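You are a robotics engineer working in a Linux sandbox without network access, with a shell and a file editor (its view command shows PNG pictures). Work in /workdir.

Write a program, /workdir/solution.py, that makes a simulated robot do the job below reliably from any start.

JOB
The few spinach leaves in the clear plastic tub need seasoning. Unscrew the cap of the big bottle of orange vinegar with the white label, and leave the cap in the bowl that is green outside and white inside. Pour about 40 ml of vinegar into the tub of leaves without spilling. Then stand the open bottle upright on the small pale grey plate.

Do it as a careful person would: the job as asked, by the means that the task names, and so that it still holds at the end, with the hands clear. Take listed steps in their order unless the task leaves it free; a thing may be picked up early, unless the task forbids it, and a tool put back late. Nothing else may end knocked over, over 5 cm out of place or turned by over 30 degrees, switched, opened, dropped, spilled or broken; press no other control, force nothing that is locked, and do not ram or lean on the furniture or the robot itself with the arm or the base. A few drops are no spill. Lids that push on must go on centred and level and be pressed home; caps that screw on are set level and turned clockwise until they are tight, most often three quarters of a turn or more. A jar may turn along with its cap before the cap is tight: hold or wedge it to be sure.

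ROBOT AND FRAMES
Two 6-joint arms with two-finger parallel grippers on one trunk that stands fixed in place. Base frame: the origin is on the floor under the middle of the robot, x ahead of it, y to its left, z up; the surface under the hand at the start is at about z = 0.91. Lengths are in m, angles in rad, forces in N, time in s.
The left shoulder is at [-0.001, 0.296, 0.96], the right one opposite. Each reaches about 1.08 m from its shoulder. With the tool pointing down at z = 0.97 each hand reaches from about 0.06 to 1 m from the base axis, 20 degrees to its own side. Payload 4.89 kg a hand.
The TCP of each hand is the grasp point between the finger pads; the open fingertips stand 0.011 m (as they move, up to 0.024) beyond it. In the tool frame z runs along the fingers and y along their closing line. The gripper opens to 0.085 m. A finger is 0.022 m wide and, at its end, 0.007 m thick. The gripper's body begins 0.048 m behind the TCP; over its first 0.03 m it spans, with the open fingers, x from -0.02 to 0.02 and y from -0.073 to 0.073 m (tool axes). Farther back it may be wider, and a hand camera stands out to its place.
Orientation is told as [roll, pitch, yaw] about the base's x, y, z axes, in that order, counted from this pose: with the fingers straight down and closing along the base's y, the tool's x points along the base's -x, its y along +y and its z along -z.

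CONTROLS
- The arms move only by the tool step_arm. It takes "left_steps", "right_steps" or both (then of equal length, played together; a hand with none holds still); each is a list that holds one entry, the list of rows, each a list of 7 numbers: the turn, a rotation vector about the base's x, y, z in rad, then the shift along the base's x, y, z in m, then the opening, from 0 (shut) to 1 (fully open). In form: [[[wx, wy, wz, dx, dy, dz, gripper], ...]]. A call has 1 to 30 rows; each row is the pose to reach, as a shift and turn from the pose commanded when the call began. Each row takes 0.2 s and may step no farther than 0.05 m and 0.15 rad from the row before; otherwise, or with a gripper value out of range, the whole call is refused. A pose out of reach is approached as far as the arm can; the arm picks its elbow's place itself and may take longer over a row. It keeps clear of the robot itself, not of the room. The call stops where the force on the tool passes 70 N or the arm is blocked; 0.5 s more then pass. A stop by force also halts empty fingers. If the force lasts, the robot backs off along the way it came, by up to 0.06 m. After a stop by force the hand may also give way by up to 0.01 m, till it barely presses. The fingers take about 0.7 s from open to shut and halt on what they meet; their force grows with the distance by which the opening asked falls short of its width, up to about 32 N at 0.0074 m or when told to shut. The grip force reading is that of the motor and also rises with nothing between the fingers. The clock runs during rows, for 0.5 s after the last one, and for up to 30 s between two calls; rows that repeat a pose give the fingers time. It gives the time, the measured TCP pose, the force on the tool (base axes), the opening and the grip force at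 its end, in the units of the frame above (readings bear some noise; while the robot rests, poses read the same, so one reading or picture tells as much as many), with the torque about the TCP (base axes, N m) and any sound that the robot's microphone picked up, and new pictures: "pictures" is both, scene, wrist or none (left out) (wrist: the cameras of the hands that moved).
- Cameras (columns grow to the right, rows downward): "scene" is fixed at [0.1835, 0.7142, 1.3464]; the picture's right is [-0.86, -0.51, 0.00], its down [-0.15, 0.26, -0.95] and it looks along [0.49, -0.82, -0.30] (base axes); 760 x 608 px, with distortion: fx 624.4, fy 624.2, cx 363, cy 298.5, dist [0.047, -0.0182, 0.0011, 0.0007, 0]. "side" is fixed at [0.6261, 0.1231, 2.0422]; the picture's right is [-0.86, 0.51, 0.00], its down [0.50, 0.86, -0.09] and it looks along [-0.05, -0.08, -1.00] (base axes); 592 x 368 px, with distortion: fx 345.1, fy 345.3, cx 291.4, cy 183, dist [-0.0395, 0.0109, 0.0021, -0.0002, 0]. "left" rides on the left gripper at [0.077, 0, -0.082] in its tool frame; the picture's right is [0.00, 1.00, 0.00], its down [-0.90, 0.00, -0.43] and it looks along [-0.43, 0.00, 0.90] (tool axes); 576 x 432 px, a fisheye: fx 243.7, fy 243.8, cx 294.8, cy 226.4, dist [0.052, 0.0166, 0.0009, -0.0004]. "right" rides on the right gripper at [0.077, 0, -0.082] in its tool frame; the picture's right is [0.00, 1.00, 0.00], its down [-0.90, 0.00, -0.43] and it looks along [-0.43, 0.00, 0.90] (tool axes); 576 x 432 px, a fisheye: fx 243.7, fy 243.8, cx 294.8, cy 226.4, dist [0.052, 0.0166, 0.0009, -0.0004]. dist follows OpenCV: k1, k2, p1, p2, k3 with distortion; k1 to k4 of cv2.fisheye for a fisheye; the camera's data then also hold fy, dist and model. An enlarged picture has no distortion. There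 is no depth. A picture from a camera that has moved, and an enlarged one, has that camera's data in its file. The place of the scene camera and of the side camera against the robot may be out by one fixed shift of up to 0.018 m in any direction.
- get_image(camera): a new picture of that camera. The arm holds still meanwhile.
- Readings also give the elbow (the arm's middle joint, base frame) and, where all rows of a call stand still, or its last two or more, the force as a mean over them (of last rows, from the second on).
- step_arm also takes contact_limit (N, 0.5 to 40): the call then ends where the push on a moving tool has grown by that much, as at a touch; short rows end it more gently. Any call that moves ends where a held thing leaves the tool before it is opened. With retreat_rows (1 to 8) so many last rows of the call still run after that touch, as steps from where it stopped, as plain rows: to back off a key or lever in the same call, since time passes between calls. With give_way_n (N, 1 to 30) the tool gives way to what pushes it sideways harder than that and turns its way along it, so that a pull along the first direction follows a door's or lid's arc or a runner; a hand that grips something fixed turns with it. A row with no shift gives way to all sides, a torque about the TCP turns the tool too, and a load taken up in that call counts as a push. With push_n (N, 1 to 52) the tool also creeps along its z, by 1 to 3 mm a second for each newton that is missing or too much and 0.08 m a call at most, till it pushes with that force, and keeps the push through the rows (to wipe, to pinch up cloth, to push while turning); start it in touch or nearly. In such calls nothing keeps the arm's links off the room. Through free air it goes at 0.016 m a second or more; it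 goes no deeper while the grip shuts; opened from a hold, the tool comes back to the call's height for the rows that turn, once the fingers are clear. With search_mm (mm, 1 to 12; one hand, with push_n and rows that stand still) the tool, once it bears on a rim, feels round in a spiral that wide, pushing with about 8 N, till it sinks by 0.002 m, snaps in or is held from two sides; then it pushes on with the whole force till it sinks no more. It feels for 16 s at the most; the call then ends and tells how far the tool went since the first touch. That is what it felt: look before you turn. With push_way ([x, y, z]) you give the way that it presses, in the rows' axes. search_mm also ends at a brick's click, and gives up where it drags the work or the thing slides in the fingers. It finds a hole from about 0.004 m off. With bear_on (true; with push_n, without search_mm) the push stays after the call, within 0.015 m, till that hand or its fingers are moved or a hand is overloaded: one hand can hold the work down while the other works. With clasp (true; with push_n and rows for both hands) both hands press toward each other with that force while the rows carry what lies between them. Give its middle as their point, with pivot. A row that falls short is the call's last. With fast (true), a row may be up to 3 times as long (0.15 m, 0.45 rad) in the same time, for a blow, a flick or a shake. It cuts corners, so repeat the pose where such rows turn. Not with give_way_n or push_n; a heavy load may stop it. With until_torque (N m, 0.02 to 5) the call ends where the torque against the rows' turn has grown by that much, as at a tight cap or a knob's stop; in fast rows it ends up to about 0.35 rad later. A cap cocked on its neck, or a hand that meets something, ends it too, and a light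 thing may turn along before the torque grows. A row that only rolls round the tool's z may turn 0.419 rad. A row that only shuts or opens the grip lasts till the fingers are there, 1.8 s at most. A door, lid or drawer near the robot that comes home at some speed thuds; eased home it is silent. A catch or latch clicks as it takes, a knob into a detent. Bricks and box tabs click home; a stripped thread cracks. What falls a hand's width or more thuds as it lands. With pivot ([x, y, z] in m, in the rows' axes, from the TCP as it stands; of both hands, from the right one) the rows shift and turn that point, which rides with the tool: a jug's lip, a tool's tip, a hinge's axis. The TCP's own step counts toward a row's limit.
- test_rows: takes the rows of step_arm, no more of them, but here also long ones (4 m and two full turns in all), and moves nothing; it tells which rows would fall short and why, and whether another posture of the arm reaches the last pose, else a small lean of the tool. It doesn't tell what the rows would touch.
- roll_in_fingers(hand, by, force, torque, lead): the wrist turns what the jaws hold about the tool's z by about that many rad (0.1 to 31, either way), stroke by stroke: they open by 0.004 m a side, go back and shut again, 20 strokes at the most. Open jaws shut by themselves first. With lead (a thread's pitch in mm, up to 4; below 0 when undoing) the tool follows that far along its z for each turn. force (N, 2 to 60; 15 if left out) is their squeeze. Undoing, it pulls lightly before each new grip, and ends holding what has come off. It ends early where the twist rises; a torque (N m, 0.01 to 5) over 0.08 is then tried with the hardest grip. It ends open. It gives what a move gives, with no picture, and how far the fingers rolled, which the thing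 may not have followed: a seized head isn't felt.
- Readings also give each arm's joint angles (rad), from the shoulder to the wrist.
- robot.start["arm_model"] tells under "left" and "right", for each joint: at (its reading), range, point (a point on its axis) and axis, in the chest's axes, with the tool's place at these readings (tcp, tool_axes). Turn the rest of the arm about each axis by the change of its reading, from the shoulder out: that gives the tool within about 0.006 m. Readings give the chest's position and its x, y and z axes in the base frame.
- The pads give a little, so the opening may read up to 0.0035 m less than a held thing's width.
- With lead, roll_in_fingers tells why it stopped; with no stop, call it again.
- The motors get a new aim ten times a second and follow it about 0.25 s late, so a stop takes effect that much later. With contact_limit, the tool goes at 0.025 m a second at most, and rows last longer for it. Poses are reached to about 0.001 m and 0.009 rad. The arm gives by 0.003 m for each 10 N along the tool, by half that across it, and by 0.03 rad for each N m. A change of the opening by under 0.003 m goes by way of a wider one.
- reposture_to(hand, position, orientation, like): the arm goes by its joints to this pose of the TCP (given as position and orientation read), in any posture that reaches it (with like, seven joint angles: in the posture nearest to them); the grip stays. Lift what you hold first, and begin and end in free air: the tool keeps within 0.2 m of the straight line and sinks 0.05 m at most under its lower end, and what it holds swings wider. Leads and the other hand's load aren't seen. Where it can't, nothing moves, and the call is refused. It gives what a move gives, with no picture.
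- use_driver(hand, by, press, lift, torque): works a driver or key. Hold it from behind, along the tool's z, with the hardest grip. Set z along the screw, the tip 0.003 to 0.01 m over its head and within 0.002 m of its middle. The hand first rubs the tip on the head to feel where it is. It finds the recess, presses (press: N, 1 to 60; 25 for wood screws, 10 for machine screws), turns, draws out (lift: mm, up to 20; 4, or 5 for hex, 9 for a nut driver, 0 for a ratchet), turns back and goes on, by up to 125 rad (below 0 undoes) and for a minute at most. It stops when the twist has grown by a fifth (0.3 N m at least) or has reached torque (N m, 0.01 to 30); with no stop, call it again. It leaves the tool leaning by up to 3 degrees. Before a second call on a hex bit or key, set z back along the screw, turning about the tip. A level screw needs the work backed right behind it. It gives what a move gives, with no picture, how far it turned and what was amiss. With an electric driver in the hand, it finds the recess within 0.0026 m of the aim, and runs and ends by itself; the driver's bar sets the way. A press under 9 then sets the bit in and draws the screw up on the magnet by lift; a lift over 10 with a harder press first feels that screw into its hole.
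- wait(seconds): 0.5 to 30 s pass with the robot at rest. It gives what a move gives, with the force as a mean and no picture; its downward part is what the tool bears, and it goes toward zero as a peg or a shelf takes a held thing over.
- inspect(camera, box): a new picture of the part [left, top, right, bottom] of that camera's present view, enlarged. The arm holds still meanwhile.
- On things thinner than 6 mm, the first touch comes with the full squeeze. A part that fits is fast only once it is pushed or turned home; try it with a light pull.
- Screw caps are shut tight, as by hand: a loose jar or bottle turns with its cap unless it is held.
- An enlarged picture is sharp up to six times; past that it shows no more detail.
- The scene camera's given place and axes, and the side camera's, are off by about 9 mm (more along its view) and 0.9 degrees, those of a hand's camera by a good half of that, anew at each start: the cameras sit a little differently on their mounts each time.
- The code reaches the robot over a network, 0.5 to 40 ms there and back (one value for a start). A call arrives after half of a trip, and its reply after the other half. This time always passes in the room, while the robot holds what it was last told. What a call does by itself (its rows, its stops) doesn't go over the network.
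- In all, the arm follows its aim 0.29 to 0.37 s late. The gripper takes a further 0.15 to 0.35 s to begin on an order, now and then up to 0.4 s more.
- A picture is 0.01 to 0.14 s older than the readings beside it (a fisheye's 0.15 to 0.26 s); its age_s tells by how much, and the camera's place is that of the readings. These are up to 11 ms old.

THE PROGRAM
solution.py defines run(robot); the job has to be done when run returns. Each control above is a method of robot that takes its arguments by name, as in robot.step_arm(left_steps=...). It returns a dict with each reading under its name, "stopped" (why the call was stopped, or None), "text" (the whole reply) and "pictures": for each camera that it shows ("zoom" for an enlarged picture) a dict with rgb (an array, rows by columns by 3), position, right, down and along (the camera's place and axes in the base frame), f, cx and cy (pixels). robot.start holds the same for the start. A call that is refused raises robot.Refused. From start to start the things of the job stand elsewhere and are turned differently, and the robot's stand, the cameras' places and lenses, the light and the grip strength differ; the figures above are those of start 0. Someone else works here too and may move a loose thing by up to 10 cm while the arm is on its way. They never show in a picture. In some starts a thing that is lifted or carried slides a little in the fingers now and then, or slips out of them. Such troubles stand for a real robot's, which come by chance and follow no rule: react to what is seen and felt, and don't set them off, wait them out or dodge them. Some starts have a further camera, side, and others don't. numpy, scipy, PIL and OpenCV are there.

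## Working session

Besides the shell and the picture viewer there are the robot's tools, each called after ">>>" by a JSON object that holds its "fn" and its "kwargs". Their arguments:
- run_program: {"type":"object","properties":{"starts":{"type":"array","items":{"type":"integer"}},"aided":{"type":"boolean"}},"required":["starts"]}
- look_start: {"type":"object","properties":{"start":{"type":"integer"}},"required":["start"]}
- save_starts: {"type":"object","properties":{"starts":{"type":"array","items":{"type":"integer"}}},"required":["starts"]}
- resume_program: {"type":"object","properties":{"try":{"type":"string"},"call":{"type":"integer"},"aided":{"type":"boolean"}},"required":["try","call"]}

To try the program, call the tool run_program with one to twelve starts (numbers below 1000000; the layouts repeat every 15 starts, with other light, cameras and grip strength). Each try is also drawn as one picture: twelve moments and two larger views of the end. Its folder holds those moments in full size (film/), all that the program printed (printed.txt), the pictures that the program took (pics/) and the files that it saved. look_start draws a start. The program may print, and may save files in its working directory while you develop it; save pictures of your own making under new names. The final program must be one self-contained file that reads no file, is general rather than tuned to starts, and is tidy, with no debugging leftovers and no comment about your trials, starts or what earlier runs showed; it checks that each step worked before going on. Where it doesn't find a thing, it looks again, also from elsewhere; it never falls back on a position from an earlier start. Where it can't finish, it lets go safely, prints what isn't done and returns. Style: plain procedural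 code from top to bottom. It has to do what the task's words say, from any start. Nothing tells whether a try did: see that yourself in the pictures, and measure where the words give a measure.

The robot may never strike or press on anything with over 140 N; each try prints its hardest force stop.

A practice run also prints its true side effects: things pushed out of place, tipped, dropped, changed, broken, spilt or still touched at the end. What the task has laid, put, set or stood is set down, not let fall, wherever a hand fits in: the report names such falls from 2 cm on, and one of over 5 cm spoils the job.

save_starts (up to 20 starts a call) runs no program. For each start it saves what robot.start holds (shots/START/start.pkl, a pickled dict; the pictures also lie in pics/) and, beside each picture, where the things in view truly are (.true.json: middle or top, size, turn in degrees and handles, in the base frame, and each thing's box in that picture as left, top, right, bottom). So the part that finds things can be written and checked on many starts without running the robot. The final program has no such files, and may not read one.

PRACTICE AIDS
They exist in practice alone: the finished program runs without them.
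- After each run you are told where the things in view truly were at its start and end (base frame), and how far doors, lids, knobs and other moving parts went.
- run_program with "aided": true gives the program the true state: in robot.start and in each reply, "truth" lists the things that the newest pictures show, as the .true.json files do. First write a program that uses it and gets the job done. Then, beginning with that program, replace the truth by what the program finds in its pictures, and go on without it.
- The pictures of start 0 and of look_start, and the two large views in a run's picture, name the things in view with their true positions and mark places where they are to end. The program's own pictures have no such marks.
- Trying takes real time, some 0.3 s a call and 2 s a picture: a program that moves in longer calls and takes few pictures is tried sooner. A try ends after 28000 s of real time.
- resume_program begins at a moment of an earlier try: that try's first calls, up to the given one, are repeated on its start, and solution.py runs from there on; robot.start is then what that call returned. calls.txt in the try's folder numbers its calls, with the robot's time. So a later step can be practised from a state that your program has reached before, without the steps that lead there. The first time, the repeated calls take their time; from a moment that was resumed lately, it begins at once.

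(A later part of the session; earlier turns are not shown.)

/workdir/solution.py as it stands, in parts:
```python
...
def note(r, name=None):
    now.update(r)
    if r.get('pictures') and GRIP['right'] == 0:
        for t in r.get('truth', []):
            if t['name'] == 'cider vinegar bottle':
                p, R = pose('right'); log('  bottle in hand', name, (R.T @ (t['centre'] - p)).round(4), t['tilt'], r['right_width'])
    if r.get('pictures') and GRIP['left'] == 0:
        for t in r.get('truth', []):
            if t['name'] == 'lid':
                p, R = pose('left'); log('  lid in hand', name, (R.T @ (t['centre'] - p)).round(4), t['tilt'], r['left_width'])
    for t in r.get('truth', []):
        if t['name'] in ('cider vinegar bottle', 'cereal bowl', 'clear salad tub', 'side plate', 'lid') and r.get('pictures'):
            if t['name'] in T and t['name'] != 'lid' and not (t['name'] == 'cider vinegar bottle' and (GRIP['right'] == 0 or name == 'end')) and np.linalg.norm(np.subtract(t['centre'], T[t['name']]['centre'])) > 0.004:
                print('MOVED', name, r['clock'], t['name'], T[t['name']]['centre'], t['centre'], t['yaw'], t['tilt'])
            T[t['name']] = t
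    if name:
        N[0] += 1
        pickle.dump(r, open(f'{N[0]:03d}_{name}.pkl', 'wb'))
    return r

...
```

>>> {"fn": "run_program", "kwargs": {"starts": [2,3,4,5,7,8,9,10,11,12,13,15], "aided": true}}

```text
start 2: the program crashed; ended at 29 s after 12 calls; force stops 0; side effects: vinegar bottle is still touched; picture: runs/006_start2/film.png
truly, at the start (base frame, m): cider vinegar bottle middle [0.591, -0.114, 1.033], turned -134.0 degrees; cereal bowl middle [0.603, 0.192, 0.944], turned 58.0 degrees; clear salad tub middle [0.917, 0.19, 0.952], turned 5.0 degrees; side plate middle [0.618, -0.325, 0.92], turned -136.0 degrees; lid middle [0.591, -0.114, 1.152], turned -134.0 degrees
truly, at the end (base frame, m): cider vinegar bottle middle [0.591, -0.114, 1.033], turned -134.0 degrees; cereal bowl middle [0.603, 0.192, 0.944], turned 58.0 degrees; clear salad tub middle [0.917, 0.19, 0.952], turned 5.0 degrees; side plate middle [0.618, -0.325, 0.92], turned -136.0 degrees; lid middle [0.591, -0.114, 1.152], turned -134.0 degrees; salt canister spout middle [0.822, -0.064, 1.047], turned to -0.0 degrees (shut 0.0, open 60.0); seasoning jar flip lid middle [0.793, 0.038, 1.04], turned to -0.0 degrees (shut 0.0, open 150.0); salt canister middle [0.83, -0.045, 0.979], turned -24.0 degrees; seasoning jar middle [0.793, 0.038, 0.973], turned -20.0 degrees; table fork middle [0.882, -0.182, 0.956], turned -50.0 degrees; black plastic bowl middle [0.907, -0.212, 0.939], turned -90.0 degrees; spinach leaf middle [0.846, 0.222, 0.918], turned -69.0 degrees; spinach leaf middle [0.913, 0.16, 0.918], turned 0.0 degrees
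truly, parts that move: salt canister spout turns from 0 (shut) to 60 (open) degrees: -0 at the start, -0 to -0 on the way, -0 at the end; seasoning jar flip lid turns from 0 (shut) to 150 (open) degrees: -0 at the start, -0 to -0 on the way, -0 at the end
Traceback (most recent call last):
  File "solution.py", line 115, in run
    note(robot.inspect(camera='right', box=[175, 90, 415, 350]), 'lv0')
    ~~~~^^^^^^^^^^^^^^^^^^^^^^^^^^^^^^^^^^^^^^^^^^^^^^^^^^^^^^^^^^^^^^^
  File "solution.py", line 25, in note
    p, R = pose('right'); log('  bottle in hand', name, (R.T @ (t['centre'] - p)).round(4), t['tilt'], r['right_width'])
                                                                                                       ~^^^^^^^^^^^^^^^
KeyError: 'right_width'

start 3: the program crashed; ended at 28 s after 12 calls; force stops 0; side effects: vinegar bottle is still touched; picture: runs/006_start3/film.png
truly, at the start (base frame, m): cider vinegar bottle middle [0.507, 0.02, 1.033], turned -40.0 degrees; cereal bowl middle [0.586, 0.322, 0.944], turned -86.0 degrees; clear salad tub middle [0.857, 0.254, 0.952], turned -10.0 degrees; side plate middle [0.52, -0.212, 0.92], turned -82.0 degrees; lid middle [0.507, 0.02, 1.152], turned -40.0 degrees
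truly, at the end (base frame, m): cider vinegar bottle middle [0.507, 0.02, 1.033], turned -40.0 degrees; cereal bowl middle [0.586, 0.322, 0.944], turned -86.0 degrees; clear salad tub middle [0.857, 0.254, 0.952], turned -10.0 degrees; side plate middle [0.52, -0.212, 0.92], turned -82.0 degrees; lid middle [0.507, 0.02, 1.152], turned -40.0 degrees; seasoning jar flip lid middle [0.743, 0.087, 1.04], turned to -0.0 degrees (shut 0.0, open 150.0); seasoning jar middle [0.743, 0.088, 0.973], turned -20.0 degrees; salt canister spout middle [0.772, -0.014, 1.047], turned to -0.0 degrees (shut 0.0, open 60.0); salt canister middle [0.78, 0.005, 0.979], turned -24.0 degrees; table fork middle [0.832, -0.132, 0.956], turned -50.0 degrees; black plastic bowl middle [0.857, -0.162, 0.939], turned -90.0 degrees; spinach leaf middle [0.846, 0.226, 0.918], turned -15.0 degrees; spinach leaf middle [0.797, 0.302, 0.918], turned -84.0 degrees
truly, parts that move: seasoning jar flip lid turns from 0 (shut) to 150 (open) degrees: -0 at the start, -0 to -0 on the way, -0 at the end; salt canister spout turns from 0 (shut) to 60 (open) degrees: -0 at the start, -0 to -0 on the way, -0 at the end
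Traceback (most recent call last):
  File "solution.py", line 115, in run
    note(robot.inspect(camera='right', box=[175, 90, 415, 350]), 'lv0')
    ~~~~^^^^^^^^^^^^^^^^^^^^^^^^^^^^^^^^^^^^^^^^^^^^^^^^^^^^^^^^^^^^^^^
  File "solution.py", line 25, in note
    p, R = pose('right'); log('  bottle in hand', name, (R.T @ (t['centre'] - p)).round(4), t['tilt'], r['right_width'])
                                                                                                       ~^^^^^^^^^^^^^^^
KeyError: 'right_width'

start 4: the program crashed; ended at 28 s after 12 calls; force stops 0; side effects: vinegar bottle is still touched; picture: runs/006_start4/film.png
truly, at the start (base frame, m): cider vinegar bottle middle [0.561, -0.08, 1.033], turned -34.0 degrees; cereal bowl middle [0.558, 0.195, 0.944], turned -93.0 degrees; clear salad tub middle [0.867, 0.19, 0.952], turned 5.0 degrees; side plate middle [0.644, -0.347, 0.92], turned 7.0 degrees; lid middle [0.561, -0.08, 1.152], turned -34.0 degrees; salt canister spout middle [0.772, -0.064, 1.047], turned to -0.0 degrees (shut 0.0, open 60.0)
truly, at the end (base frame, m): cider vinegar bottle middle [0.561, -0.08, 1.033], turned -33.0 degrees; cereal bowl middle [0.558, 0.195, 0.944], turned -93.0 degrees; clear salad tub middle [0.867, 0.19, 0.952], turned 5.0 degrees; side plate middle [0.644, -0.347, 0.92], turned 7.0 degrees; lid middle [0.561, -0.079, 1.152], turned -33.0 degrees; salt canister spout middle [0.772, -0.064, 1.047], turned to -0.0 degrees (shut 0.0, open 60.0); seasoning jar flip lid middle [0.743, 0.037, 1.04], turned to -0.0 degrees (shut 0.0, open 150.0); seasoning jar middle [0.743, 0.038, 0.973], turned -20.0 degrees; salt canister middle [0.78, -0.045, 0.979], turned -24.0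 degrees; table fork middle [0.832, -0.182, 0.956], turned -50.0 degrees; black plastic bowl middle [0.857, -0.212, 0.939], turned -90.0 degrees; spinach leaf middle [0.796, 0.222, 0.918], turned -69.0 degrees; spinach leaf middle [0.864, 0.16, 0.918], turned 0.0 degrees; crumpled clear bag middle [0.987, -0.128, 0.951]; bag of shredded cheese middle [0.988, 0.005, 0.964]
truly, parts that move: salt canister spout turns from 0 (shut) to 60 (open) degrees: -0 at the start, -0 to -0 on the way, -0 at the end; seasoning jar flip lid turns from 0 (shut) to 150 (open) degrees: -0 at the start, -0 to -0 on the way, -0 at the end
Traceback (most recent call last):
  File "solution.py", line 115, in run
    note(robot.inspect(camera='right', box=[175, 90, 415, 350]), 'lv0')
    ~~~~^^^^^^^^^^^^^^^^^^^^^^^^^^^^^^^^^^^^^^^^^^^^^^^^^^^^^^^^^^^^^^^
  File "solution.py", line 25, in note
    p, R = pose('right'); log('  bottle in hand', name, (R.T @ (t['centre'] - p)).round(4), t['tilt'], r['right_width'])
                                                                                                       ~^^^^^^^^^^^^^^^
KeyError: 'right_width'

start 5: the program crashed; ended at 28 s after 12 calls; force stops 0; side effects: vinegar bottle is still touched; picture: runs/006_start5/film.png
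truly, at the start (base frame, m): cider vinegar bottle middle [0.514, 0.071, 1.033], turned -86.0 degrees; cereal bowl middle [0.584, 0.28, 0.944], turned -106.0 degrees; clear salad tub middle [0.867, 0.24, 0.952], turned 5.0 degrees; side plate middle [0.61, -0.203, 0.92], turned -136.0 degrees; lid middle [0.514, 0.071, 1.152], turned -86.0 degrees; salt canister spout middle [0.772, -0.014, 1.047], turned to -0.0 degrees (shut 0.0, open 60.0)
truly, at the end (base frame, m): cider vinegar bottle middle [0.514, 0.071, 1.033], turned -86.0 degrees; cereal bowl middle [0.584, 0.28, 0.944], turned -106.0 degrees; clear salad tub middle [0.867, 0.24, 0.952], turned 5.0 degrees; side plate middle [0.61, -0.203, 0.92], turned -136.0 degrees; lid middle [0.514, 0.071, 1.152], turned -86.0 degrees; seasoning jar flip lid middle [0.743, 0.087, 1.04], turned to -0.0 degrees (shut 0.0, open 150.0); seasoning jar middle [0.743, 0.088, 0.973], turned -20.0 degrees; salt canister spout middle [0.772, -0.014, 1.047], turned to -0.0 degrees (shut 0.0, open 60.0); salt canister middle [0.78, 0.005, 0.979], turned -24.0 degrees; spinach leaf middle [0.796, 0.272, 0.918], turned -69.0 degrees; table fork middle [0.832, -0.132, 0.956], turned -50.0 degrees; spinach leaf middle [0.864, 0.21, 0.918], turned 0.0 degrees; black plastic bowl middle [0.857, -0.162, 0.939], turned -90.0 degrees
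truly, parts that move: salt canister spout turns from 0 (shut) to 60 (open) degrees: -0 at the start, -0 to -0 on the way, -0 at the end; seasoning jar flip lid turns from 0 (shut) to 150 (open) degrees: -0 at the start, -0 to -0 on the way, -0 at the end
Traceback (most recent call last):
  File "solution.py", line 115, in run
    note(robot.inspect(camera='right', box=[175, 90, 415, 350]), 'lv0')
    ~~~~^^^^^^^^^^^^^^^^^^^^^^^^^^^^^^^^^^^^^^^^^^^^^^^^^^^^^^^^^^^^^^^
  File "solution.py", line 25, in note
    p, R = pose('right'); log('  bottle in hand', name, (R.T @ (t['centre'] - p)).round(4), t['tilt'], r['right_width'])
                                                                                                       ~^^^^^^^^^^^^^^^
KeyError: 'right_width'

start 7: the program crashed; ended at 27 s after 12 calls; force stops 0; side effects: vinegar bottle is still touched; picture: runs/006_start7/film.png
truly, at the start (base frame, m): cider vinegar bottle middle [0.499, 0.039, 1.033], turned -105.0 degrees; cereal bowl middle [0.523, 0.265, 0.944], turned -87.0 degrees; clear salad tub middle [0.853, 0.289, 0.952], turned 3.0 degrees; side plate middle [0.595, -0.255, 0.92], turned -4.0 degrees; lid middle [0.499, 0.039, 1.152], turned -105.0 degrees
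truly, at the end (base frame, m): cider vinegar bottle middle [0.499, 0.039, 1.033], turned -105.0 degrees; cereal bowl middle [0.523, 0.265, 0.944], turned -87.0 degrees; clear salad tub middle [0.853, 0.289, 0.952], turned 3.0 degrees; side plate middle [0.595, -0.255, 0.92], turned -4.0 degrees; lid middle [0.499, 0.039, 1.152], turned -105.0 degrees; seasoning jar flip lid middle [0.743, 0.137, 1.04], turned to -0.0 degrees (shut 0.0, open 150.0); seasoning jar middle [0.743, 0.138, 0.973], turned -20.0 degrees; salt canister spout middle [0.772, 0.036, 1.047], turned to -0.0 degrees (shut 0.0, open 60.0); salt canister middle [0.78, 0.055, 0.979], turned -24.0 degrees; table fork middle [0.832, -0.082, 0.956], turned -50.0 degrees; black plastic bowl middle [0.857, -0.112, 0.939], turned -90.0 degrees; spinach leaf middle [0.784, 0.323, 0.918], turned -72.0 degrees; spinach leaf middle [0.848, 0.259, 0.918], turned -2.0 degrees
truly, parts that move: seasoning jar flip lid turns from 0 (shut) to 150 (open) degrees: -0 at the start, -0 to -0 on the way, -0 at the end; salt canister spout turns from 0 (shut) to 60 (open) degrees: -0 at the start, -0 to -0 on the way, -0 at the end
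Traceback (most recent call last):
  File "solution.py", line 115, in run
    note(robot.inspect(camera='right', box=[175, 90, 415, 350]), 'lv0')
    ~~~~^^^^^^^^^^^^^^^^^^^^^^^^^^^^^^^^^^^^^^^^^^^^^^^^^^^^^^^^^^^^^^^
  File "solution.py", line 25, in note
    p, R = pose('right'); log('  bottle in hand', name, (R.T @ (t['centre'] - p)).round(4), t['tilt'], r['right_width'])
                                                                                                       ~^^^^^^^^^^^^^^^
KeyError: 'right_width'

start 8: the program crashed; ended at 28 s after 12 calls; force stops 0; side effects: vinegar bottle is still touched; picture: runs/006_start8/film.png
truly, at the start (base frame, m): cider vinegar bottle middle [0.559, 0.109, 1.033], turned -5.0 degrees; cereal bowl middle [0.577, 0.344, 0.944], turned -157.0 degrees; clear salad tub middle [0.867, 0.29, 0.952], turned 5.0 degrees; side plate middle [0.56, -0.131, 0.92], turned 94.0 degrees; lid middle [0.559, 0.109, 1.152], turned -5.0 degrees; seasoning jar flip lid middle [0.743, 0.137, 1.04], turned to -0.0 degrees (shut 0.0, open 150.0)
truly, at the end (base frame, m): cider vinegar bottle middle [0.559, 0.109, 1.033], turned -4.0 degrees; cereal bowl middle [0.577, 0.344, 0.944], turned -157.0 degrees; clear salad tub middle [0.867, 0.29, 0.952], turned 5.0 degrees; side plate middle [0.56, -0.131, 0.92], turned 94.0 degrees; lid middle [0.559, 0.109, 1.152], turned -4.0 degrees; seasoning jar flip lid middle [0.743, 0.137, 1.04], turned to -0.0 degrees (shut 0.0, open 150.0); seasoning jar middle [0.743, 0.138, 0.973], turned -20.0 degrees; salt canister spout middle [0.772, 0.036, 1.047], turned to -0.0 degrees (shut 0.0, open 60.0); salt canister middle [0.78, 0.055, 0.979], turned -24.0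 degrees; spinach leaf middle [0.796, 0.322, 0.918], turned -69.0 degrees; table fork middle [0.832, -0.082, 0.956], turned -50.0 degrees; spinach leaf middle [0.864, 0.26, 0.918], turned 0.0 degrees; black plastic bowl middle [0.857, -0.112, 0.939], turned -90.0 degrees; bag of shredded cheese middle [0.988, 0.105, 0.964]
truly, parts that move: seasoning jar flip lid turns from 0 (shut) to 150 (open) degrees: -0 at the start, -0 to -0 on the way, -0 at the end; salt canister spout turns from 0 (shut) to 60 (open) degrees: -0 at the start, -0 to -0 on the way, -0 at the end
Traceback (most recent call last):
  File "solution.py", line 115, in run
    note(robot.inspect(camera='right', box=[175, 90, 415, 350]), 'lv0')
    ~~~~^^^^^^^^^^^^^^^^^^^^^^^^^^^^^^^^^^^^^^^^^^^^^^^^^^^^^^^^^^^^^^^
  File "solution.py", line 25, in note
    p, R = pose('right'); log('  bottle in hand', name, (R.T @ (t['centre'] - p)).round(4), t['tilt'], r['right_width'])
                                                                                                       ~^^^^^^^^^^^^^^^
KeyError: 'right_width'

start 9: the program crashed; ended at 29 s after 12 calls; force stops 0; side effects: vinegar bottle is still touched; picture: runs/006_start9/film.png
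truly, at the start (base frame, m): cider vinegar bottle middle [0.502, 0.036, 1.033], turned -99.0 degrees; cereal bowl middle [0.484, 0.317, 0.944], turned -123.0 degrees; clear salad tub middle [0.817, 0.29, 0.952], turned 5.0 degrees; side plate middle [0.492, -0.231, 0.92], turned 154.0 degrees; lid middle [0.502, 0.036, 1.152], turned -99.0 degrees; seasoning jar flip lid middle [0.693, 0.137, 1.04], turned to -0.0 degrees (shut 0.0, open 150.0)
truly, at the end (base frame, m): cider vinegar bottle middle [0.502, 0.036, 1.033], turned -99.0 degrees; cereal bowl middle [0.484, 0.317, 0.944], turned -123.0 degrees; clear salad tub middle [0.817, 0.29, 0.952], turned 5.0 degrees; side plate middle [0.492, -0.231, 0.92], turned 154.0 degrees; lid middle [0.502, 0.036, 1.152], turned -99.0 degrees; seasoning jar flip lid middle [0.693, 0.137, 1.04], turned to -0.0 degrees (shut 0.0, open 150.0); salt canister spout middle [0.722, 0.036, 1.047], turned to -0.0 degrees (shut 0.0, open 60.0); seasoning jar middle [0.693, 0.138, 0.973], turned -20.0 degrees; salt canister middle [0.73, 0.055, 0.979], turned -24.0 degrees; table fork middle [0.782, -0.082, 0.956], turned -50.0 degrees; black plastic bowl middle [0.807, -0.112, 0.939], turned -90.0 degrees; spinach leaf middle [0.746, 0.322, 0.918], turned -69.0 degrees; spinach leaf middle [0.814, 0.26, 0.918], turned 0.0 degrees; bag of shredded cheese middle [0.938, 0.105, 0.964]; crumpled clear bag middle [0.937, -0.028, 0.951]
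truly, parts that move: seasoning jar flip lid turns from 0 (shut) to 150 (open) degrees: -0 at the start, -0 to -0 on the way, -0 at the end; salt canister spout turns from 0 (shut) to 60 (open) degrees: -0 at the start, -0 to -0 on the way, -0 at the end
Traceback (most recent call last):
  File "solution.py", line 115, in run
    note(robot.inspect(camera='right', box=[175, 90, 415, 350]), 'lv0')
    ~~~~^^^^^^^^^^^^^^^^^^^^^^^^^^^^^^^^^^^^^^^^^^^^^^^^^^^^^^^^^^^^^^^
  File "solution.py", line 25, in note
    p, R = pose('right'); log('  bottle in hand', name, (R.T @ (t['centre'] - p)).round(4), t['tilt'], r['right_width'])
                                                                                                       ~^^^^^^^^^^^^^^^
KeyError: 'right_width'

start 10: the program crashed; ended at 28 s after 12 calls; force stops 0; side effects: vinegar bottle is still touched; picture: runs/006_start10/film.png
truly, at the start (base frame, m): cider vinegar bottle middle [0.551, 0.069, 1.033], turned 121.0 degrees; cereal bowl middle [0.572, 0.244, 0.944], turned 124.0 degrees; clear salad tub middle [0.867, 0.19, 0.952], turned 5.0 degrees; side plate middle [0.613, -0.28, 0.92], turned 78.0 degrees; lid middle [0.551, 0.069, 1.152], turned 121.0 degrees; seasoning jar flip lid middle [0.743, 0.037, 1.04], turned to -0.0 degrees (shut 0.0, open 150.0)
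truly, at the end (base frame, m): cider vinegar bottle middle [0.551, 0.069, 1.033], turned 121.0 degrees; cereal bowl middle [0.572, 0.244, 0.944], turned 124.0 degrees; clear salad tub middle [0.867, 0.19, 0.952], turned 5.0 degrees; side plate middle [0.613, -0.28, 0.92], turned 78.0 degrees; lid middle [0.551, 0.069, 1.152], turned 121.0 degrees; seasoning jar flip lid middle [0.743, 0.037, 1.04], turned to -0.0 degrees (shut 0.0, open 150.0); seasoning jar middle [0.743, 0.038, 0.973], turned -20.0 degrees; salt canister spout middle [0.772, -0.064, 1.047], turned to -0.0 degrees (shut 0.0, open 60.0); salt canister middle [0.78, -0.045, 0.979], turned -24.0 degrees; spinach leaf middle [0.796, 0.222, 0.918], turned -69.0 degrees; spinach leaf middle [0.864, 0.16, 0.918], turned 0.0 degrees; table fork middle [0.832, -0.182, 0.956], turned -50.0 degrees; black plastic bowl middle [0.857, -0.212, 0.939], turned -90.0 degrees; spinach leaf middle [0.948, 0.211, 0.919], turned 70.0 degrees; bag of shredded cheese middle [0.988, 0.005, 0.964]
truly, parts that move: seasoning jar flip lid turns from 0 (shut) to 150 (open) degrees: -0 at the start, -0 to -0 on the way, -0 at the end; salt canister spout turns from 0 (shut) to 60 (open) degrees: -0 at the start, -0 to -0 on the way, -0 at the end
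Traceback (most recent call last):
  File "solution.py", line 115, in run
    note(robot.inspect(camera='right', box=[175, 90, 415, 350]), 'lv0')
    ~~~~^^^^^^^^^^^^^^^^^^^^^^^^^^^^^^^^^^^^^^^^^^^^^^^^^^^^^^^^^^^^^^^
  File "solution.py", line 25, in note
    p, R = pose('right'); log('  bottle in hand', name, (R.T @ (t['centre'] - p)).round(4), t['tilt'], r['right_width'])
                                                                                                       ~^^^^^^^^^^^^^^^
KeyError: 'right_width'

start 11: the program crashed; ended at 27 s after 12 calls; force stops 0; side effects: vinegar bottle is still touched; picture: runs/006_start11/film.png
truly, at the start (base frame, m): cider vinegar bottle middle [0.497, 0.062, 1.033], turned -69.0 degrees; cereal bowl middle [0.517, 0.257, 0.944], turned -70.0 degrees; clear salad tub middle [0.817, 0.24, 0.952], turned 5.0 degrees; side plate middle [0.547, -0.18, 0.92], turned 6.0 degrees; lid middle [0.497, 0.062, 1.152], turned -69.0 degrees; seasoning jar flip lid middle [0.693, 0.087, 1.04], turned to -0.0 degrees (shut 0.0, open 150.0); seasoning jar middle [0.693, 0.088, 0.973], turned -20.0 degrees; salt canister spout middle [0.722, -0.014, 1.047], turned to -0.0 degrees (shut 0.0, open 60.0)
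truly, at the end (base frame, m): cider vinegar bottle middle [0.497, 0.062, 1.033], turned -69.0 degrees; cereal bowl middle [0.517, 0.257, 0.944], turned -70.0 degrees; clear salad tub middle [0.817, 0.24, 0.952], turned 5.0 degrees; side plate middle [0.547, -0.18, 0.92], turned 6.0 degrees; lid middle [0.497, 0.062, 1.152], turned -69.0 degrees; seasoning jar flip lid middle [0.693, 0.087, 1.04], turned to -0.0 degrees (shut 0.0, open 150.0); seasoning jar middle [0.693, 0.088, 0.973], turned -20.0 degrees; salt canister spout middle [0.722, -0.014, 1.047], turned to -0.0 degrees (shut 0.0, open 60.0); salt canister middle [0.73, 0.005, 0.979], turned -24.0 degrees; spinach leaf middle [0.746, 0.272, 0.918], turned -69.0 degrees; table fork middle [0.782, -0.132, 0.956], turned -50.0 degrees; spinach leaf middle [0.814, 0.21, 0.918], turned 0.0 degrees; black plastic bowl middle [0.807, -0.162, 0.939], turned -90.0 degrees; bag of shredded cheese middle [0.938, 0.055, 0.964]
truly, parts that move: seasoning jar flip lid turns from 0 (shut) to 150 (open) degrees: -0 at the start, -0 to -0 on the way, -0 at the end; salt canister spout turns from 0 (shut) to 60 (open) degrees: -0 at the start, -0 to -0 on the way, -0 at the end
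Traceback (most recent call last):
  File "solution.py", line 115, in run
    note(robot.inspect(camera='right', box=[175, 90, 415, 350]), 'lv0')
    ~~~~^^^^^^^^^^^^^^^^^^^^^^^^^^^^^^^^^^^^^^^^^^^^^^^^^^^^^^^^^^^^^^^
  File "solution.py", line 25, in note
    p, R = pose('right'); log('  bottle in hand', name, (R.T @ (t['centre'] - p)).round(4), t['tilt'], r['right_width'])
                                                                                                       ~^^^^^^^^^^^^^^^
KeyError: 'right_width'

start 12: the program crashed; ended at 28 s after 12 calls; force stops 0; side effects: vinegar bottle is still touched; picture: runs/006_start12/film.png
truly, at the start (base frame, m): cider vinegar bottle middle [0.544, -0.134, 1.033], turned -171.0 degrees; cereal bowl middle [0.596, 0.203, 0.944], turned 39.0 degrees; clear salad tub middle [0.917, 0.19, 0.952], turned 5.0 degrees; side plate middle [0.627, -0.305, 0.92], turned -86.0 degrees; lid middle [0.544, -0.134, 1.152], turned -171.0 degrees
truly, at the end (base frame, m): cider vinegar bottle middle [0.544, -0.134, 1.033], turned -171.0 degrees; cereal bowl middle [0.596, 0.203, 0.944], turned 39.0 degrees; clear salad tub middle [0.917, 0.19, 0.952], turned 5.0 degrees; side plate middle [0.627, -0.305, 0.92], turned -86.0 degrees; lid middle [0.544, -0.134, 1.152], turned -171.0 degrees; salt canister spout middle [0.822, -0.064, 1.047], turned to -0.0 degrees (shut 0.0, open 60.0); seasoning jar flip lid middle [0.793, 0.037, 1.04], turned to -0.0 degrees (shut 0.0, open 150.0); salt canister middle [0.83, -0.045, 0.979], turned -24.0 degrees; seasoning jar middle [0.793, 0.038, 0.973], turned -20.0 degrees; table fork middle [0.882, -0.182, 0.956], turned -50.0 degrees; black plastic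 bowl middle [0.907, -0.212, 0.939], turned -90.0 degrees
truly, parts that move: salt canister spout turns from 0 (shut) to 60 (open) degrees: -0 at the start, -0 to -0 on the way, -0 at the end; seasoning jar flip lid turns from 0 (shut) to 150 (open) degrees: -0 at the start, -0 to -0 on the way, -0 at the end
Traceback (most recent call last):
  File "solution.py", line 115, in run
    note(robot.inspect(camera='right', box=[175, 90, 415, 350]), 'lv0')
    ~~~~^^^^^^^^^^^^^^^^^^^^^^^^^^^^^^^^^^^^^^^^^^^^^^^^^^^^^^^^^^^^^^^
  File "solution.py", line 25, in note
    p, R = pose('right'); log('  bottle in hand', name, (R.T @ (t['centre'] - p)).round(4), t['tilt'], r['right_width'])
                                                                                                       ~^^^^^^^^^^^^^^^
KeyError: 'right_width'

start 13: the program crashed; ended at 29 s after 12 calls; force stops 0; side effects: vinegar bottle is still touched; picture: runs/006_start13/film.png
truly, at the start (base frame, m): cider vinegar bottle middle [0.553, -0.062, 1.033], turned 37.0 degrees; cereal bowl middle [0.536, 0.336, 0.944], turned -52.0 degrees; clear salad tub middle [0.913, 0.254, 0.952], turned -177.0 degrees; side plate middle [0.608, -0.285, 0.92], turned -141.0 degrees; lid middle [0.553, -0.062, 1.152], turned 37.0 degrees; seasoning jar flip lid middle [0.743, 0.087, 1.04], turned to -0.0 degrees (shut 0.0, open 150.0)
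truly, at the end (base frame, m): cider vinegar bottle middle [0.553, -0.062, 1.033], turned 36.0 degrees; cereal bowl middle [0.536, 0.336, 0.944], turned -52.0 degrees; clear salad tub middle [0.913, 0.254, 0.952], turned -177.0 degrees; side plate middle [0.608, -0.285, 0.92], turned -141.0 degrees; lid middle [0.553, -0.062, 1.152], turned 36.0 degrees; salt canister spout middle [0.772, -0.014, 1.047], turned to -0.0 degrees (shut 0.0, open 60.0); seasoning jar flip lid middle [0.743, 0.087, 1.04], turned to -0.0 degrees (shut 0.0, open 150.0); salt canister middle [0.78, 0.005, 0.979], turned -24.0 degrees; seasoning jar middle [0.743, 0.088, 0.973], turned -20.0 degrees; table fork middle [0.832, -0.132, 0.956], turned -50.0 degrees; black plastic bowl middle [0.857, -0.162, 0.939], turned -90.0 degrees; spinach leaf middle [0.832, 0.235, 0.919], turned -112.0 degrees; crumpled clear bag middle [0.987, -0.078, 0.951]; egg middle [0.96, -0.218, 0.943], turned -89.0 degrees
truly, parts that move: seasoning jar flip lid turns from 0 (shut) to 150 (open) degrees: -0 at the start, -0 to -0 on the way, -0 at the end; salt canister spout turns from 0 (shut) to 60 (open) degrees: -0 at the start, -0 to -0 on the way, -0 at the end
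SHORT s3 left [0.603  0.1967 1.2778] [0.6, 0.2, 1.28] [0.159, 0.26, 0.0, 0.922, 1.18, 1.571, -0.799]
Traceback (most recent call last):
  File "solution.py", line 115, in run
    note(robot.inspect(camera='right', box=[175, 90, 415, 350]), 'lv0')
    ~~~~^^^^^^^^^^^^^^^^^^^^^^^^^^^^^^^^^^^^^^^^^^^^^^^^^^^^^^^^^^^^^^^
  File "solution.py", line 25, in note
    p, R = pose('right'); log('  bottle in hand', name, (R.T @ (t['centre'] - p)).round(4), t['tilt'], r['right_width'])
                                                                                                       ~^^^^^^^^^^^^^^^
KeyError: 'right_width'

start 15: the program crashed; ended at 28 s after 12 calls; force stops 0; side effects: vinegar bottle is still touched; picture: runs/006_start15/film.png
truly, at the start (base frame, m): cider vinegar bottle middle [0.517, -0.026, 1.033], turned 37.0 degrees; cereal bowl middle [0.446, 0.228, 0.944], turned -176.0 degrees; clear salad tub middle [0.868, 0.244, 0.952], turned 174.0 degrees; side plate middle [0.534, -0.283, 0.92], turned 170.0 degrees; lid middle [0.517, -0.026, 1.152], turned 37.0 degrees; seasoning jar flip lid middle [0.693, 0.087, 1.04], turned to -0.0 degrees (shut 0.0, open 150.0); salt canister spout middle [0.722, -0.014, 1.047], turned to -0.0 degrees (shut 0.0, open 60.0)
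truly, at the end (base frame, m): cider vinegar bottle middle [0.517, -0.026, 1.033], turned 36.0 degrees; cereal bowl middle [0.446, 0.228, 0.944], turned -176.0 degrees; clear salad tub middle [0.868, 0.244, 0.952], turned 174.0 degrees; side plate middle [0.534, -0.283, 0.92], turned 170.0 degrees; lid middle [0.517, -0.026, 1.152], turned 36.0 degrees; salt canister spout middle [0.722, -0.014, 1.047], turned to -0.0 degrees (shut 0.0, open 60.0); seasoning jar flip lid middle [0.693, 0.087, 1.04], turned to -0.0 degrees (shut 0.0, open 150.0); seasoning jar middle [0.693, 0.088, 0.973], turned -20.0 degrees; salt canister middle [0.73, 0.005, 0.979], turned -24.0 degrees; table fork middle [0.782, -0.132, 0.956], turned -50.0 degrees; black plastic bowl middle [0.807, -0.162, 0.939], turned -90.0 degrees; spinach leaf middle [0.785, 0.238, 0.919], turned -121.0 degrees; crumpled clear bag middle [0.937, -0.078, 0.951]; bag of shredded cheese middle [0.938, 0.055, 0.964]
truly, parts that move: seasoning jar flip lid turns from 0 (shut) to 150 (open) degrees: -0 at the start, -0 to -0 on the way, -0 at the end; salt canister spout turns from 0 (shut) to 60 (open) degrees: -0 at the start, -0 to -0 on the way, -0 at the end
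Traceback (most recent call last):
  File "solution.py", line 115, in run
    note(robot.inspect(camera='right', box=[175, 90, 415, 350]), 'lv0')
    ~~~~^^^^^^^^^^^^^^^^^^^^^^^^^^^^^^^^^^^^^^^^^^^^^^^^^^^^^^^^^^^^^^^
  File "solution.py", line 25, in note
    p, R = pose('right'); log('  bottle in hand', name, (R.T @ (t['centre'] - p)).round(4), t['tilt'], r['right_width'])
                                                                                                       ~^^^^^^^^^^^^^^^
KeyError: 'right_width'
```

```bash
cd /workdir; sed -i "s/t\['tilt'\], r\['right_width'\])/t['tilt'], now['right_width'])/; s/t\['tilt'\], r\['left_width'\])/t['tilt'], now['left_width'])/" dev/e4.py
cat runs/006_start*/printed.txt | grep -E "MOVED|SHORT|SOUND" | cut -c1-150; grep -h "in hand" runs/006_start*/log.txt | head -12
cat > dev/vis.py <<'E'
import cv2
import numpy as np
from scipy.optimize import least_squares
from scipy.spatial.transform import Rotation as Rot

# ---------------------------------------------------------------- cameras
def view_of(pic, hand, fix=None):
    axes = Rot.from_matrix(np.c_[pic['right'], pic['down'], pic['along']]).as_matrix()
    v = {'hand': hand, 'rgb': pic['rgb'], 'at': np.array(pic['position'], float), 'axes': axes,
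         'f': np.array([pic['f'], pic.get('fy', pic['f'])], float), 'c': np.array([pic['cx'], pic['cy']], float),
         'dist': np.array(pic['dist'], float) if pic.get('model') == 'fisheye' else None}
    return v if fix is None else corrected(v, fix)

def corrected(v, fix):
    return {**v, 'at': v['at'] + v['axes'] @ fix[:3], 'axes': v['axes'] @ Rot.from_rotvec(fix[3:]).as_matrix()}

def project(v, points):
    q = (np.asarray(points) - v['at']) @ v['axes']
    if v['dist'] is None:
        return v['c'] + v['f'] * q[..., :2] / np.maximum(q[..., 2:], 1e-6)
    rho = np.hypot(q[..., 0], q[..., 1]) + 1e-12
    t = np.arctan2(rho, q[..., 2])
    k1, k2, k3, k4 = v['dist']
    s = np.minimum(t, 1.6) ** 2
    return v['c'] + v['f'] * q[..., :2] * (t * (1 + s * (k1 + s * (k2 + s * (k3 + s * k4)))) / rho)[..., None]

def rays(v, pixels):
    m = (np.asarray(pixels, float) - v['c']) / v['f']
    r = np.hypot(m[:, 0], m[:, 1]) + 1e-12
    k1, k2, k3, k4 = v['dist']
    t = r.copy()
    for _ in range(12):
        s = t * t
        t = r / (1 + s * (k1 + s * (k2 + s * (k3 + s * k4))))
    return np.c_[m * (np.sin(t) / r)[:, None], np.cos(t)]
E
python3 - <<'E'
import pickle,glob,cv2,numpy as np
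ims=[];ims2=[]
for d in sorted(glob.glob('runs/006_start*')):
    for n in ('start','s1','s2','s3','s4'):
        r=pickle.load(open(glob.glob(f'{d}/*_{n}.pkl')[0],'rb'))
        for h in ('left','right'):
            g=r['pictures'][h]['rgb'].astype(float).mean(2); ims.append(g)
A=np.array(ims)
m=np.percentile(A,90,axis=0)
cv2.imwrite('dev/v.png',np.hstack([m,np.percentile(A,60,axis=0)]).astype(np.uint8))
p=pickle.load(open('runs/006_start2/012_lv0.pkl','rb')) if glob.glob('runs/006_start2/012_lv0.pkl') else None
p=pickle.load(open('runs/005_start6/012_lv0.pkl','rb')); print({k:v for k,v in p['pictures']['zoom'].items() if k!='rgb'},p['pictures']['zoom']['rgb'].shape)
for i in range(20):
    s=pickle.load(open(f'shots/{i}/start.pkl','rb'))['pictures']; print(i,[(s[h]['f'],s[h]['cx'],s[h]['cy']) for h in ('left','right')],s['left']['dist'],end=' | ') if i<4 else 0
E
```

```text
SHORT s3 left [0.603  0.1967 1.2778] [0.6, 0.2, 1.28] [0.159, 0.26, 0.0, 0.922, 1.18, 1.571, -0.799]
  bottle in hand shut [ 0.0021 -0.0002  0.0005] 0 0.0765
  bottle in hand shut [ 0.0036  0.     -0.0011] 0 0.0753
  bottle in hand shut [0.0036 0.0001 0.0002] 0 0.0758
  bottle in hand shut [ 0.0015 -0.0004  0.0004] 0 0.0766
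  bottle in hand shut [ 0.0011 -0.0002  0.0015] 0 0.0773
  bottle in hand shut [ 0.0034  0.     -0.0006] 0 0.074
  bottle in hand shut [0.0031 0.0001 0.0015] 0 0.0753
  bottle in hand shut [0.0047 0.0001 0.0007] 0 0.0757
  bottle in hand shut [ 0.0032 -0.0001  0.0006] 0 0.0769
  bottle in hand shut [ 0.0024 -0.0001 -0.0002] 0 0.0767
  bottle in hand shut [ 0.0031 -0.0002 -0.0002] 0 0.0747
  bottle in hand shut [ 0.0022 -0.0002  0.0016] 0 0.0769
{'position': array([ 0.3665, -0.0964,  1.1075]), 'right': array([ 0.1293, -0.9916, -0.0091]), 'down': array([-0.4289, -0.0476, -0.9021]), 'along': array([ 0.8941,  0.1206, -0.4314]), 'f': 460.7, 'cx': 287.2, 'cy': 304.6, 'age_s': 0.209} (576, 576, 3)
0 [(243.7, 294.8, 226.4), (243.7, 294.8, 226.4)] [ 0.052   0.0166  0.0009 -0.0004] | 1 [(243.7, 294.8, 226.4), (243.7, 294.8, 226.4)] [ 0.052   0.0166  0.0009 -0.0004] | 2 [(243.7, 294.8, 226.4), (243.7, 294.8, 226.4)] [ 0.052   0.0166  0.0009 -0.0004] | 3 [(243.7, 294.8, 226.4), (243.7, 294.8, 226.4)] [ 0.052   0.0166  0.0009 -0.0004] | 
```

View /workdir/dev/v.png

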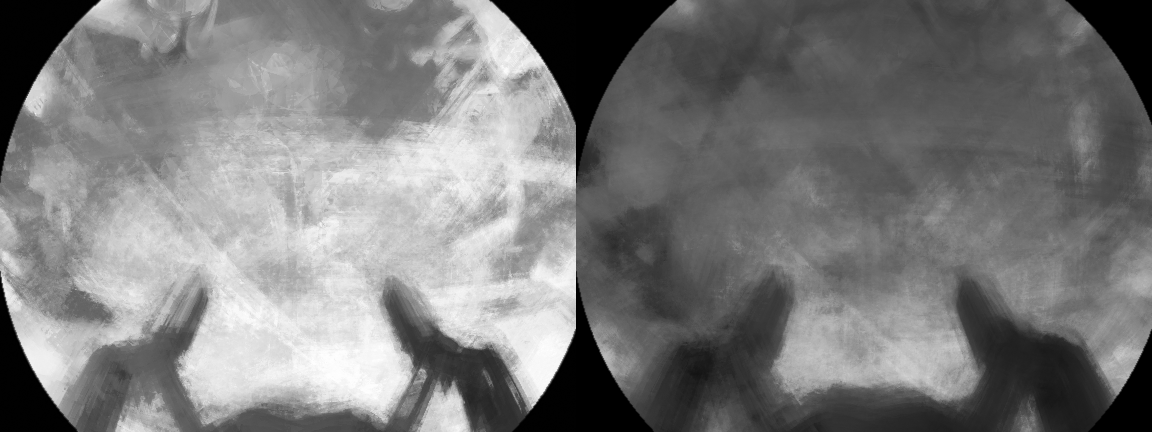

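```bash
cd /workdir; cat >> dev/vis.py <<'E'

FINGERS = np.array([(0, 432), (25, 395), (80, 333), (130, 320), (185, 253), (222, 253), (227, 310), (207, 365), (218, 383),
                    (368, 383), (380, 365), (363, 310), (368, 256), (405, 256), (460, 320), (510, 333), (562, 395), (576, 432)])

def free_pixels(v):
    mask = np.zeros(v['rgb'].shape[:2], np.uint8)
    cv2.circle(mask, (int(v['c'][0]), int(v['c'][1])), int(1.17 * v['f'][0]), 1, -1)
    cv2.fillPoly(mask, [FINGERS], 0)
    return mask

def calibrate(views):
    sift = cv2.SIFT_create(nfeatures=2500, contrastThreshold=0.02, enable_precise_upscale=True)
    marks = []
    for v in views:
        grey = cv2.cvtColor(v['rgb'], cv2.COLOR_RGB2GRAY)
        keys, desc = sift.detectAndCompute(grey, free_pixels(v))
        desc = np.sqrt(desc / (desc.sum(1, keepdims=True) + 1e-6))
        marks.append((rays(v, [k.pt for k in keys]), desc))
    pairs = []
    for i in range(len(views)):
        for j in range(i):
            a, b = marks[i][0] @ views[i]['axes'].T, marks[j][0] @ views[j]['axes'].T
            base = views[j]['at'] - views[i]['at']
            if np.linalg.norm(base) < 0.05:
                continue
            na, nb = np.cross(base, a), np.cross(base, b)
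            off = np.abs(na @ b.T) / np.sqrt((na ** 2).sum(1)[:, None] + (nb ** 2).sum(1))
            gap = np.sqrt(np.maximum(0, 2 - 2 * marks[i][1] @ marks[j][1].T))
            gap[(off > 0.05) | (na @ nb.T < 0)] = 2
            best = gap.argmin(1)
            two = np.partition(gap, 1, axis=1)
            k = np.flatnonzero((two[:, 0] < 0.75 * two[:, 1]) & (two[:, 0] < 0.45) & (gap.argmin(0)[best] == np.arange(len(best))))
            pairs.append((i, j, marks[i][0][k], marks[j][0][best[k]]))

    def misses(x):
        fixed = [corrected(v, x[:6] if v['hand'] == 'left' else x[6:]) for v in views]
        out = []
        for i, j, a, b in pairs:
            a, b = a @ fixed[i]['axes'].T, b @ fixed[j]['axes'].T
            base = fixed[j]['at'] - fixed[i]['at']
            na, nb = np.cross(base, a), np.cross(base, b)
            out.append((na * b).sum(1) / np.sqrt((na ** 2).sum(1) + (nb ** 2).sum(1)))
        return np.concatenate(out)

    x = np.zeros(12)
    for scale in (0.01, 0.004, 0.0015):
        x = least_squares(lambda x: np.r_[misses(x), 0.1 * x], x, loss='cauchy', f_scale=scale).x
    m = np.abs(misses(x))
    return {'left': x[:6], 'right': x[6:]}, (len(m), int((m < 0.003).sum()), np.median(m))
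E
cat > dev/data.py <<'E'
import pickle, glob, os, numpy as np
from vis import *
RUNS=sorted(glob.glob('/workdir/runs/005_*')+glob.glob('/workdir/runs/006_*'))
def load(d,n):
    f=sorted(glob.glob(f'{d}/*_{n}.pkl'))
    return pickle.load(open(f[-1],'rb')) if f else None
def survey(d,names=('start','s1','s2','s3','s4','tub1')):
    return [view_of(load(d,n)['pictures'][h],h) for n in names for h in ('left','right')]
def truth(d,name):
    for f in sorted(glob.glob(f'{d}/*.pkl')):
        for t in pickle.load(open(f,'rb')).get('truth',[]):
            if t['name']==name: return t
def fixes(d):
    return pickle.load(open('/workdir/dev/fix.pkl','rb'))[d]
E
cat > dev/t2.py <<'E'
from data import *
import time
np.set_printoptions(precision=1,suppress=True,linewidth=170)
F={}
for d in RUNS:
    V=survey(d); t=time.time()
    f,q=calibrate(V); F[d]=f; t=time.time()-t
    g,q2=calibrate(V[2:10])
    print(d[-8:],f['left']*1000,f['right']*1000,q[:2],round(q[2]*1000,2),round(t,1),'diff',np.abs(np.r_[f['left']-g['left'],f['right']-g['right']].reshape(4,3)).max(1)*1000)
pickle.dump(F,open('/workdir/dev/fix.pkl','wb'))
E
cd dev; python3 t2.py
```

```text
5_start1 [-3.8  1.2 -4.9  2.3  5.8  1.3] [-0.7 -1.1  2.6 -4.3 -4.2 -8. ] (4343, 3631) 0.71 2.3 diff [0.6 0.6 0.1 0.2]
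_start14 [-2.3  4.4 -2.3 -6.5 -2.1 -2.3] [  2.7   0.9  -1.    1.7  -1.2 -13.9] (4503, 3570) 0.86 2.4 diff [0.6 1.2 0.2 0.5]
5_start6 [ 3.6  3.   8.3 -8.4  2.4 -7.9] [  3.9   3.2   3.6   3.7   6.3 -11.8] (4970, 4156) 0.77 2.5 diff [0.3 0.4 0.1 0.2]
_start10 [ 1.4 -4.8  1.3  2.2 -5.4 -0.1] [-3.  -4.9 -3.9 -5.6  3.1 -0.8] (4957, 3907) 0.89 2.8 diff [0.3 0.4 0.5 0.6]
_start11 [2.6 4.7 2.  1.5 0.8 3. ] [ -3.6  -2.   -4.    7.5 -12.4  -4.9] (5492, 4535) 0.78 3.3 diff [0.3 0.7 0.4 0.4]
_start12 [-1.8  3.4 10.3 -1.2  1.4 -8.7] [ 0.7  5.4  0.4  4.2  2.5 -9.5] (3830, 3049) 0.93 2.4 diff [1.  1.6 0.3 0.5]
_start13 [  4.8   2.9 -10.    5.1  -2.9   0.6] [  4.5  -0.2   0.8 -12.9   8.7   0.9] (4395, 3523) 0.83 2.6 diff [0.4 0.7 0.1 0.2]
_start15 [ 2.5  3.2 -4.1 -2.6 -2.6 -5.6] [-1.9  1.7 -3.7 -0.3 -8.6  4.3] (5292, 4385) 0.74 2.7 diff [0.7 1.1 0.1 0.6]
6_start2 [-0.2 -8.1 -7.3  3.4  6.2 -0.5] [-0.4 -2.8  1.1 11.7 -2.6  4. ] (4082, 3210) 0.91 2.3 diff [0.3 0.4 0.4 0.5]
6_start3 [ 2.9 -0.7  4.3 -3.2 -9.6  1.1] [  2.4  -1.    7.6 -18.5  -6.9 -10.4] (3948, 3125) 0.92 2.8 diff [0.6 1.  0.4 0.6]
6_start4 [ 5.6  4.3 -2.2  1.3  8.4 -9.4] [-0.4 -6.1  5.9  0.6 -0.8 -8.7] (4188, 3364) 0.84 2.2 diff [0.3 0.9 0.3 0.1]
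6_start5 [-2.2  3.7 -2.4 -5.5  1.1  6.6] [-0.5 -2.1 -6.9  6.2 -3.5  2. ] (5070, 4083) 0.82 2.5 diff [0.1 0.2 0.  0.1]
6_start7 [ 3.9  5.6  7.8 -7.8 -2.2 -4.5] [-1.9  2.1 -1.7  4.7  9.9 -2.8] (4334, 3587) 0.75 2.2 diff [0.6 0.3 0.2 0.8]
6_start8 [-4.3  3.3  6.7  9.1 -5.4  3.3] [-4.8  3.2  7.1 -3.6  1.2 -1.1] (5088, 4141) 0.77 2.7 diff [0.8 1.  0.1 0.3]
6_start9 [ 3.7  1.8 -4.5  0.7  4.  -4.4] [ 2.6  6.  -0.5  0.4 -2.5 -2.8] (5284, 4364) 0.82 2.4 diff [0.3 0.4 0.2 0.8]
```

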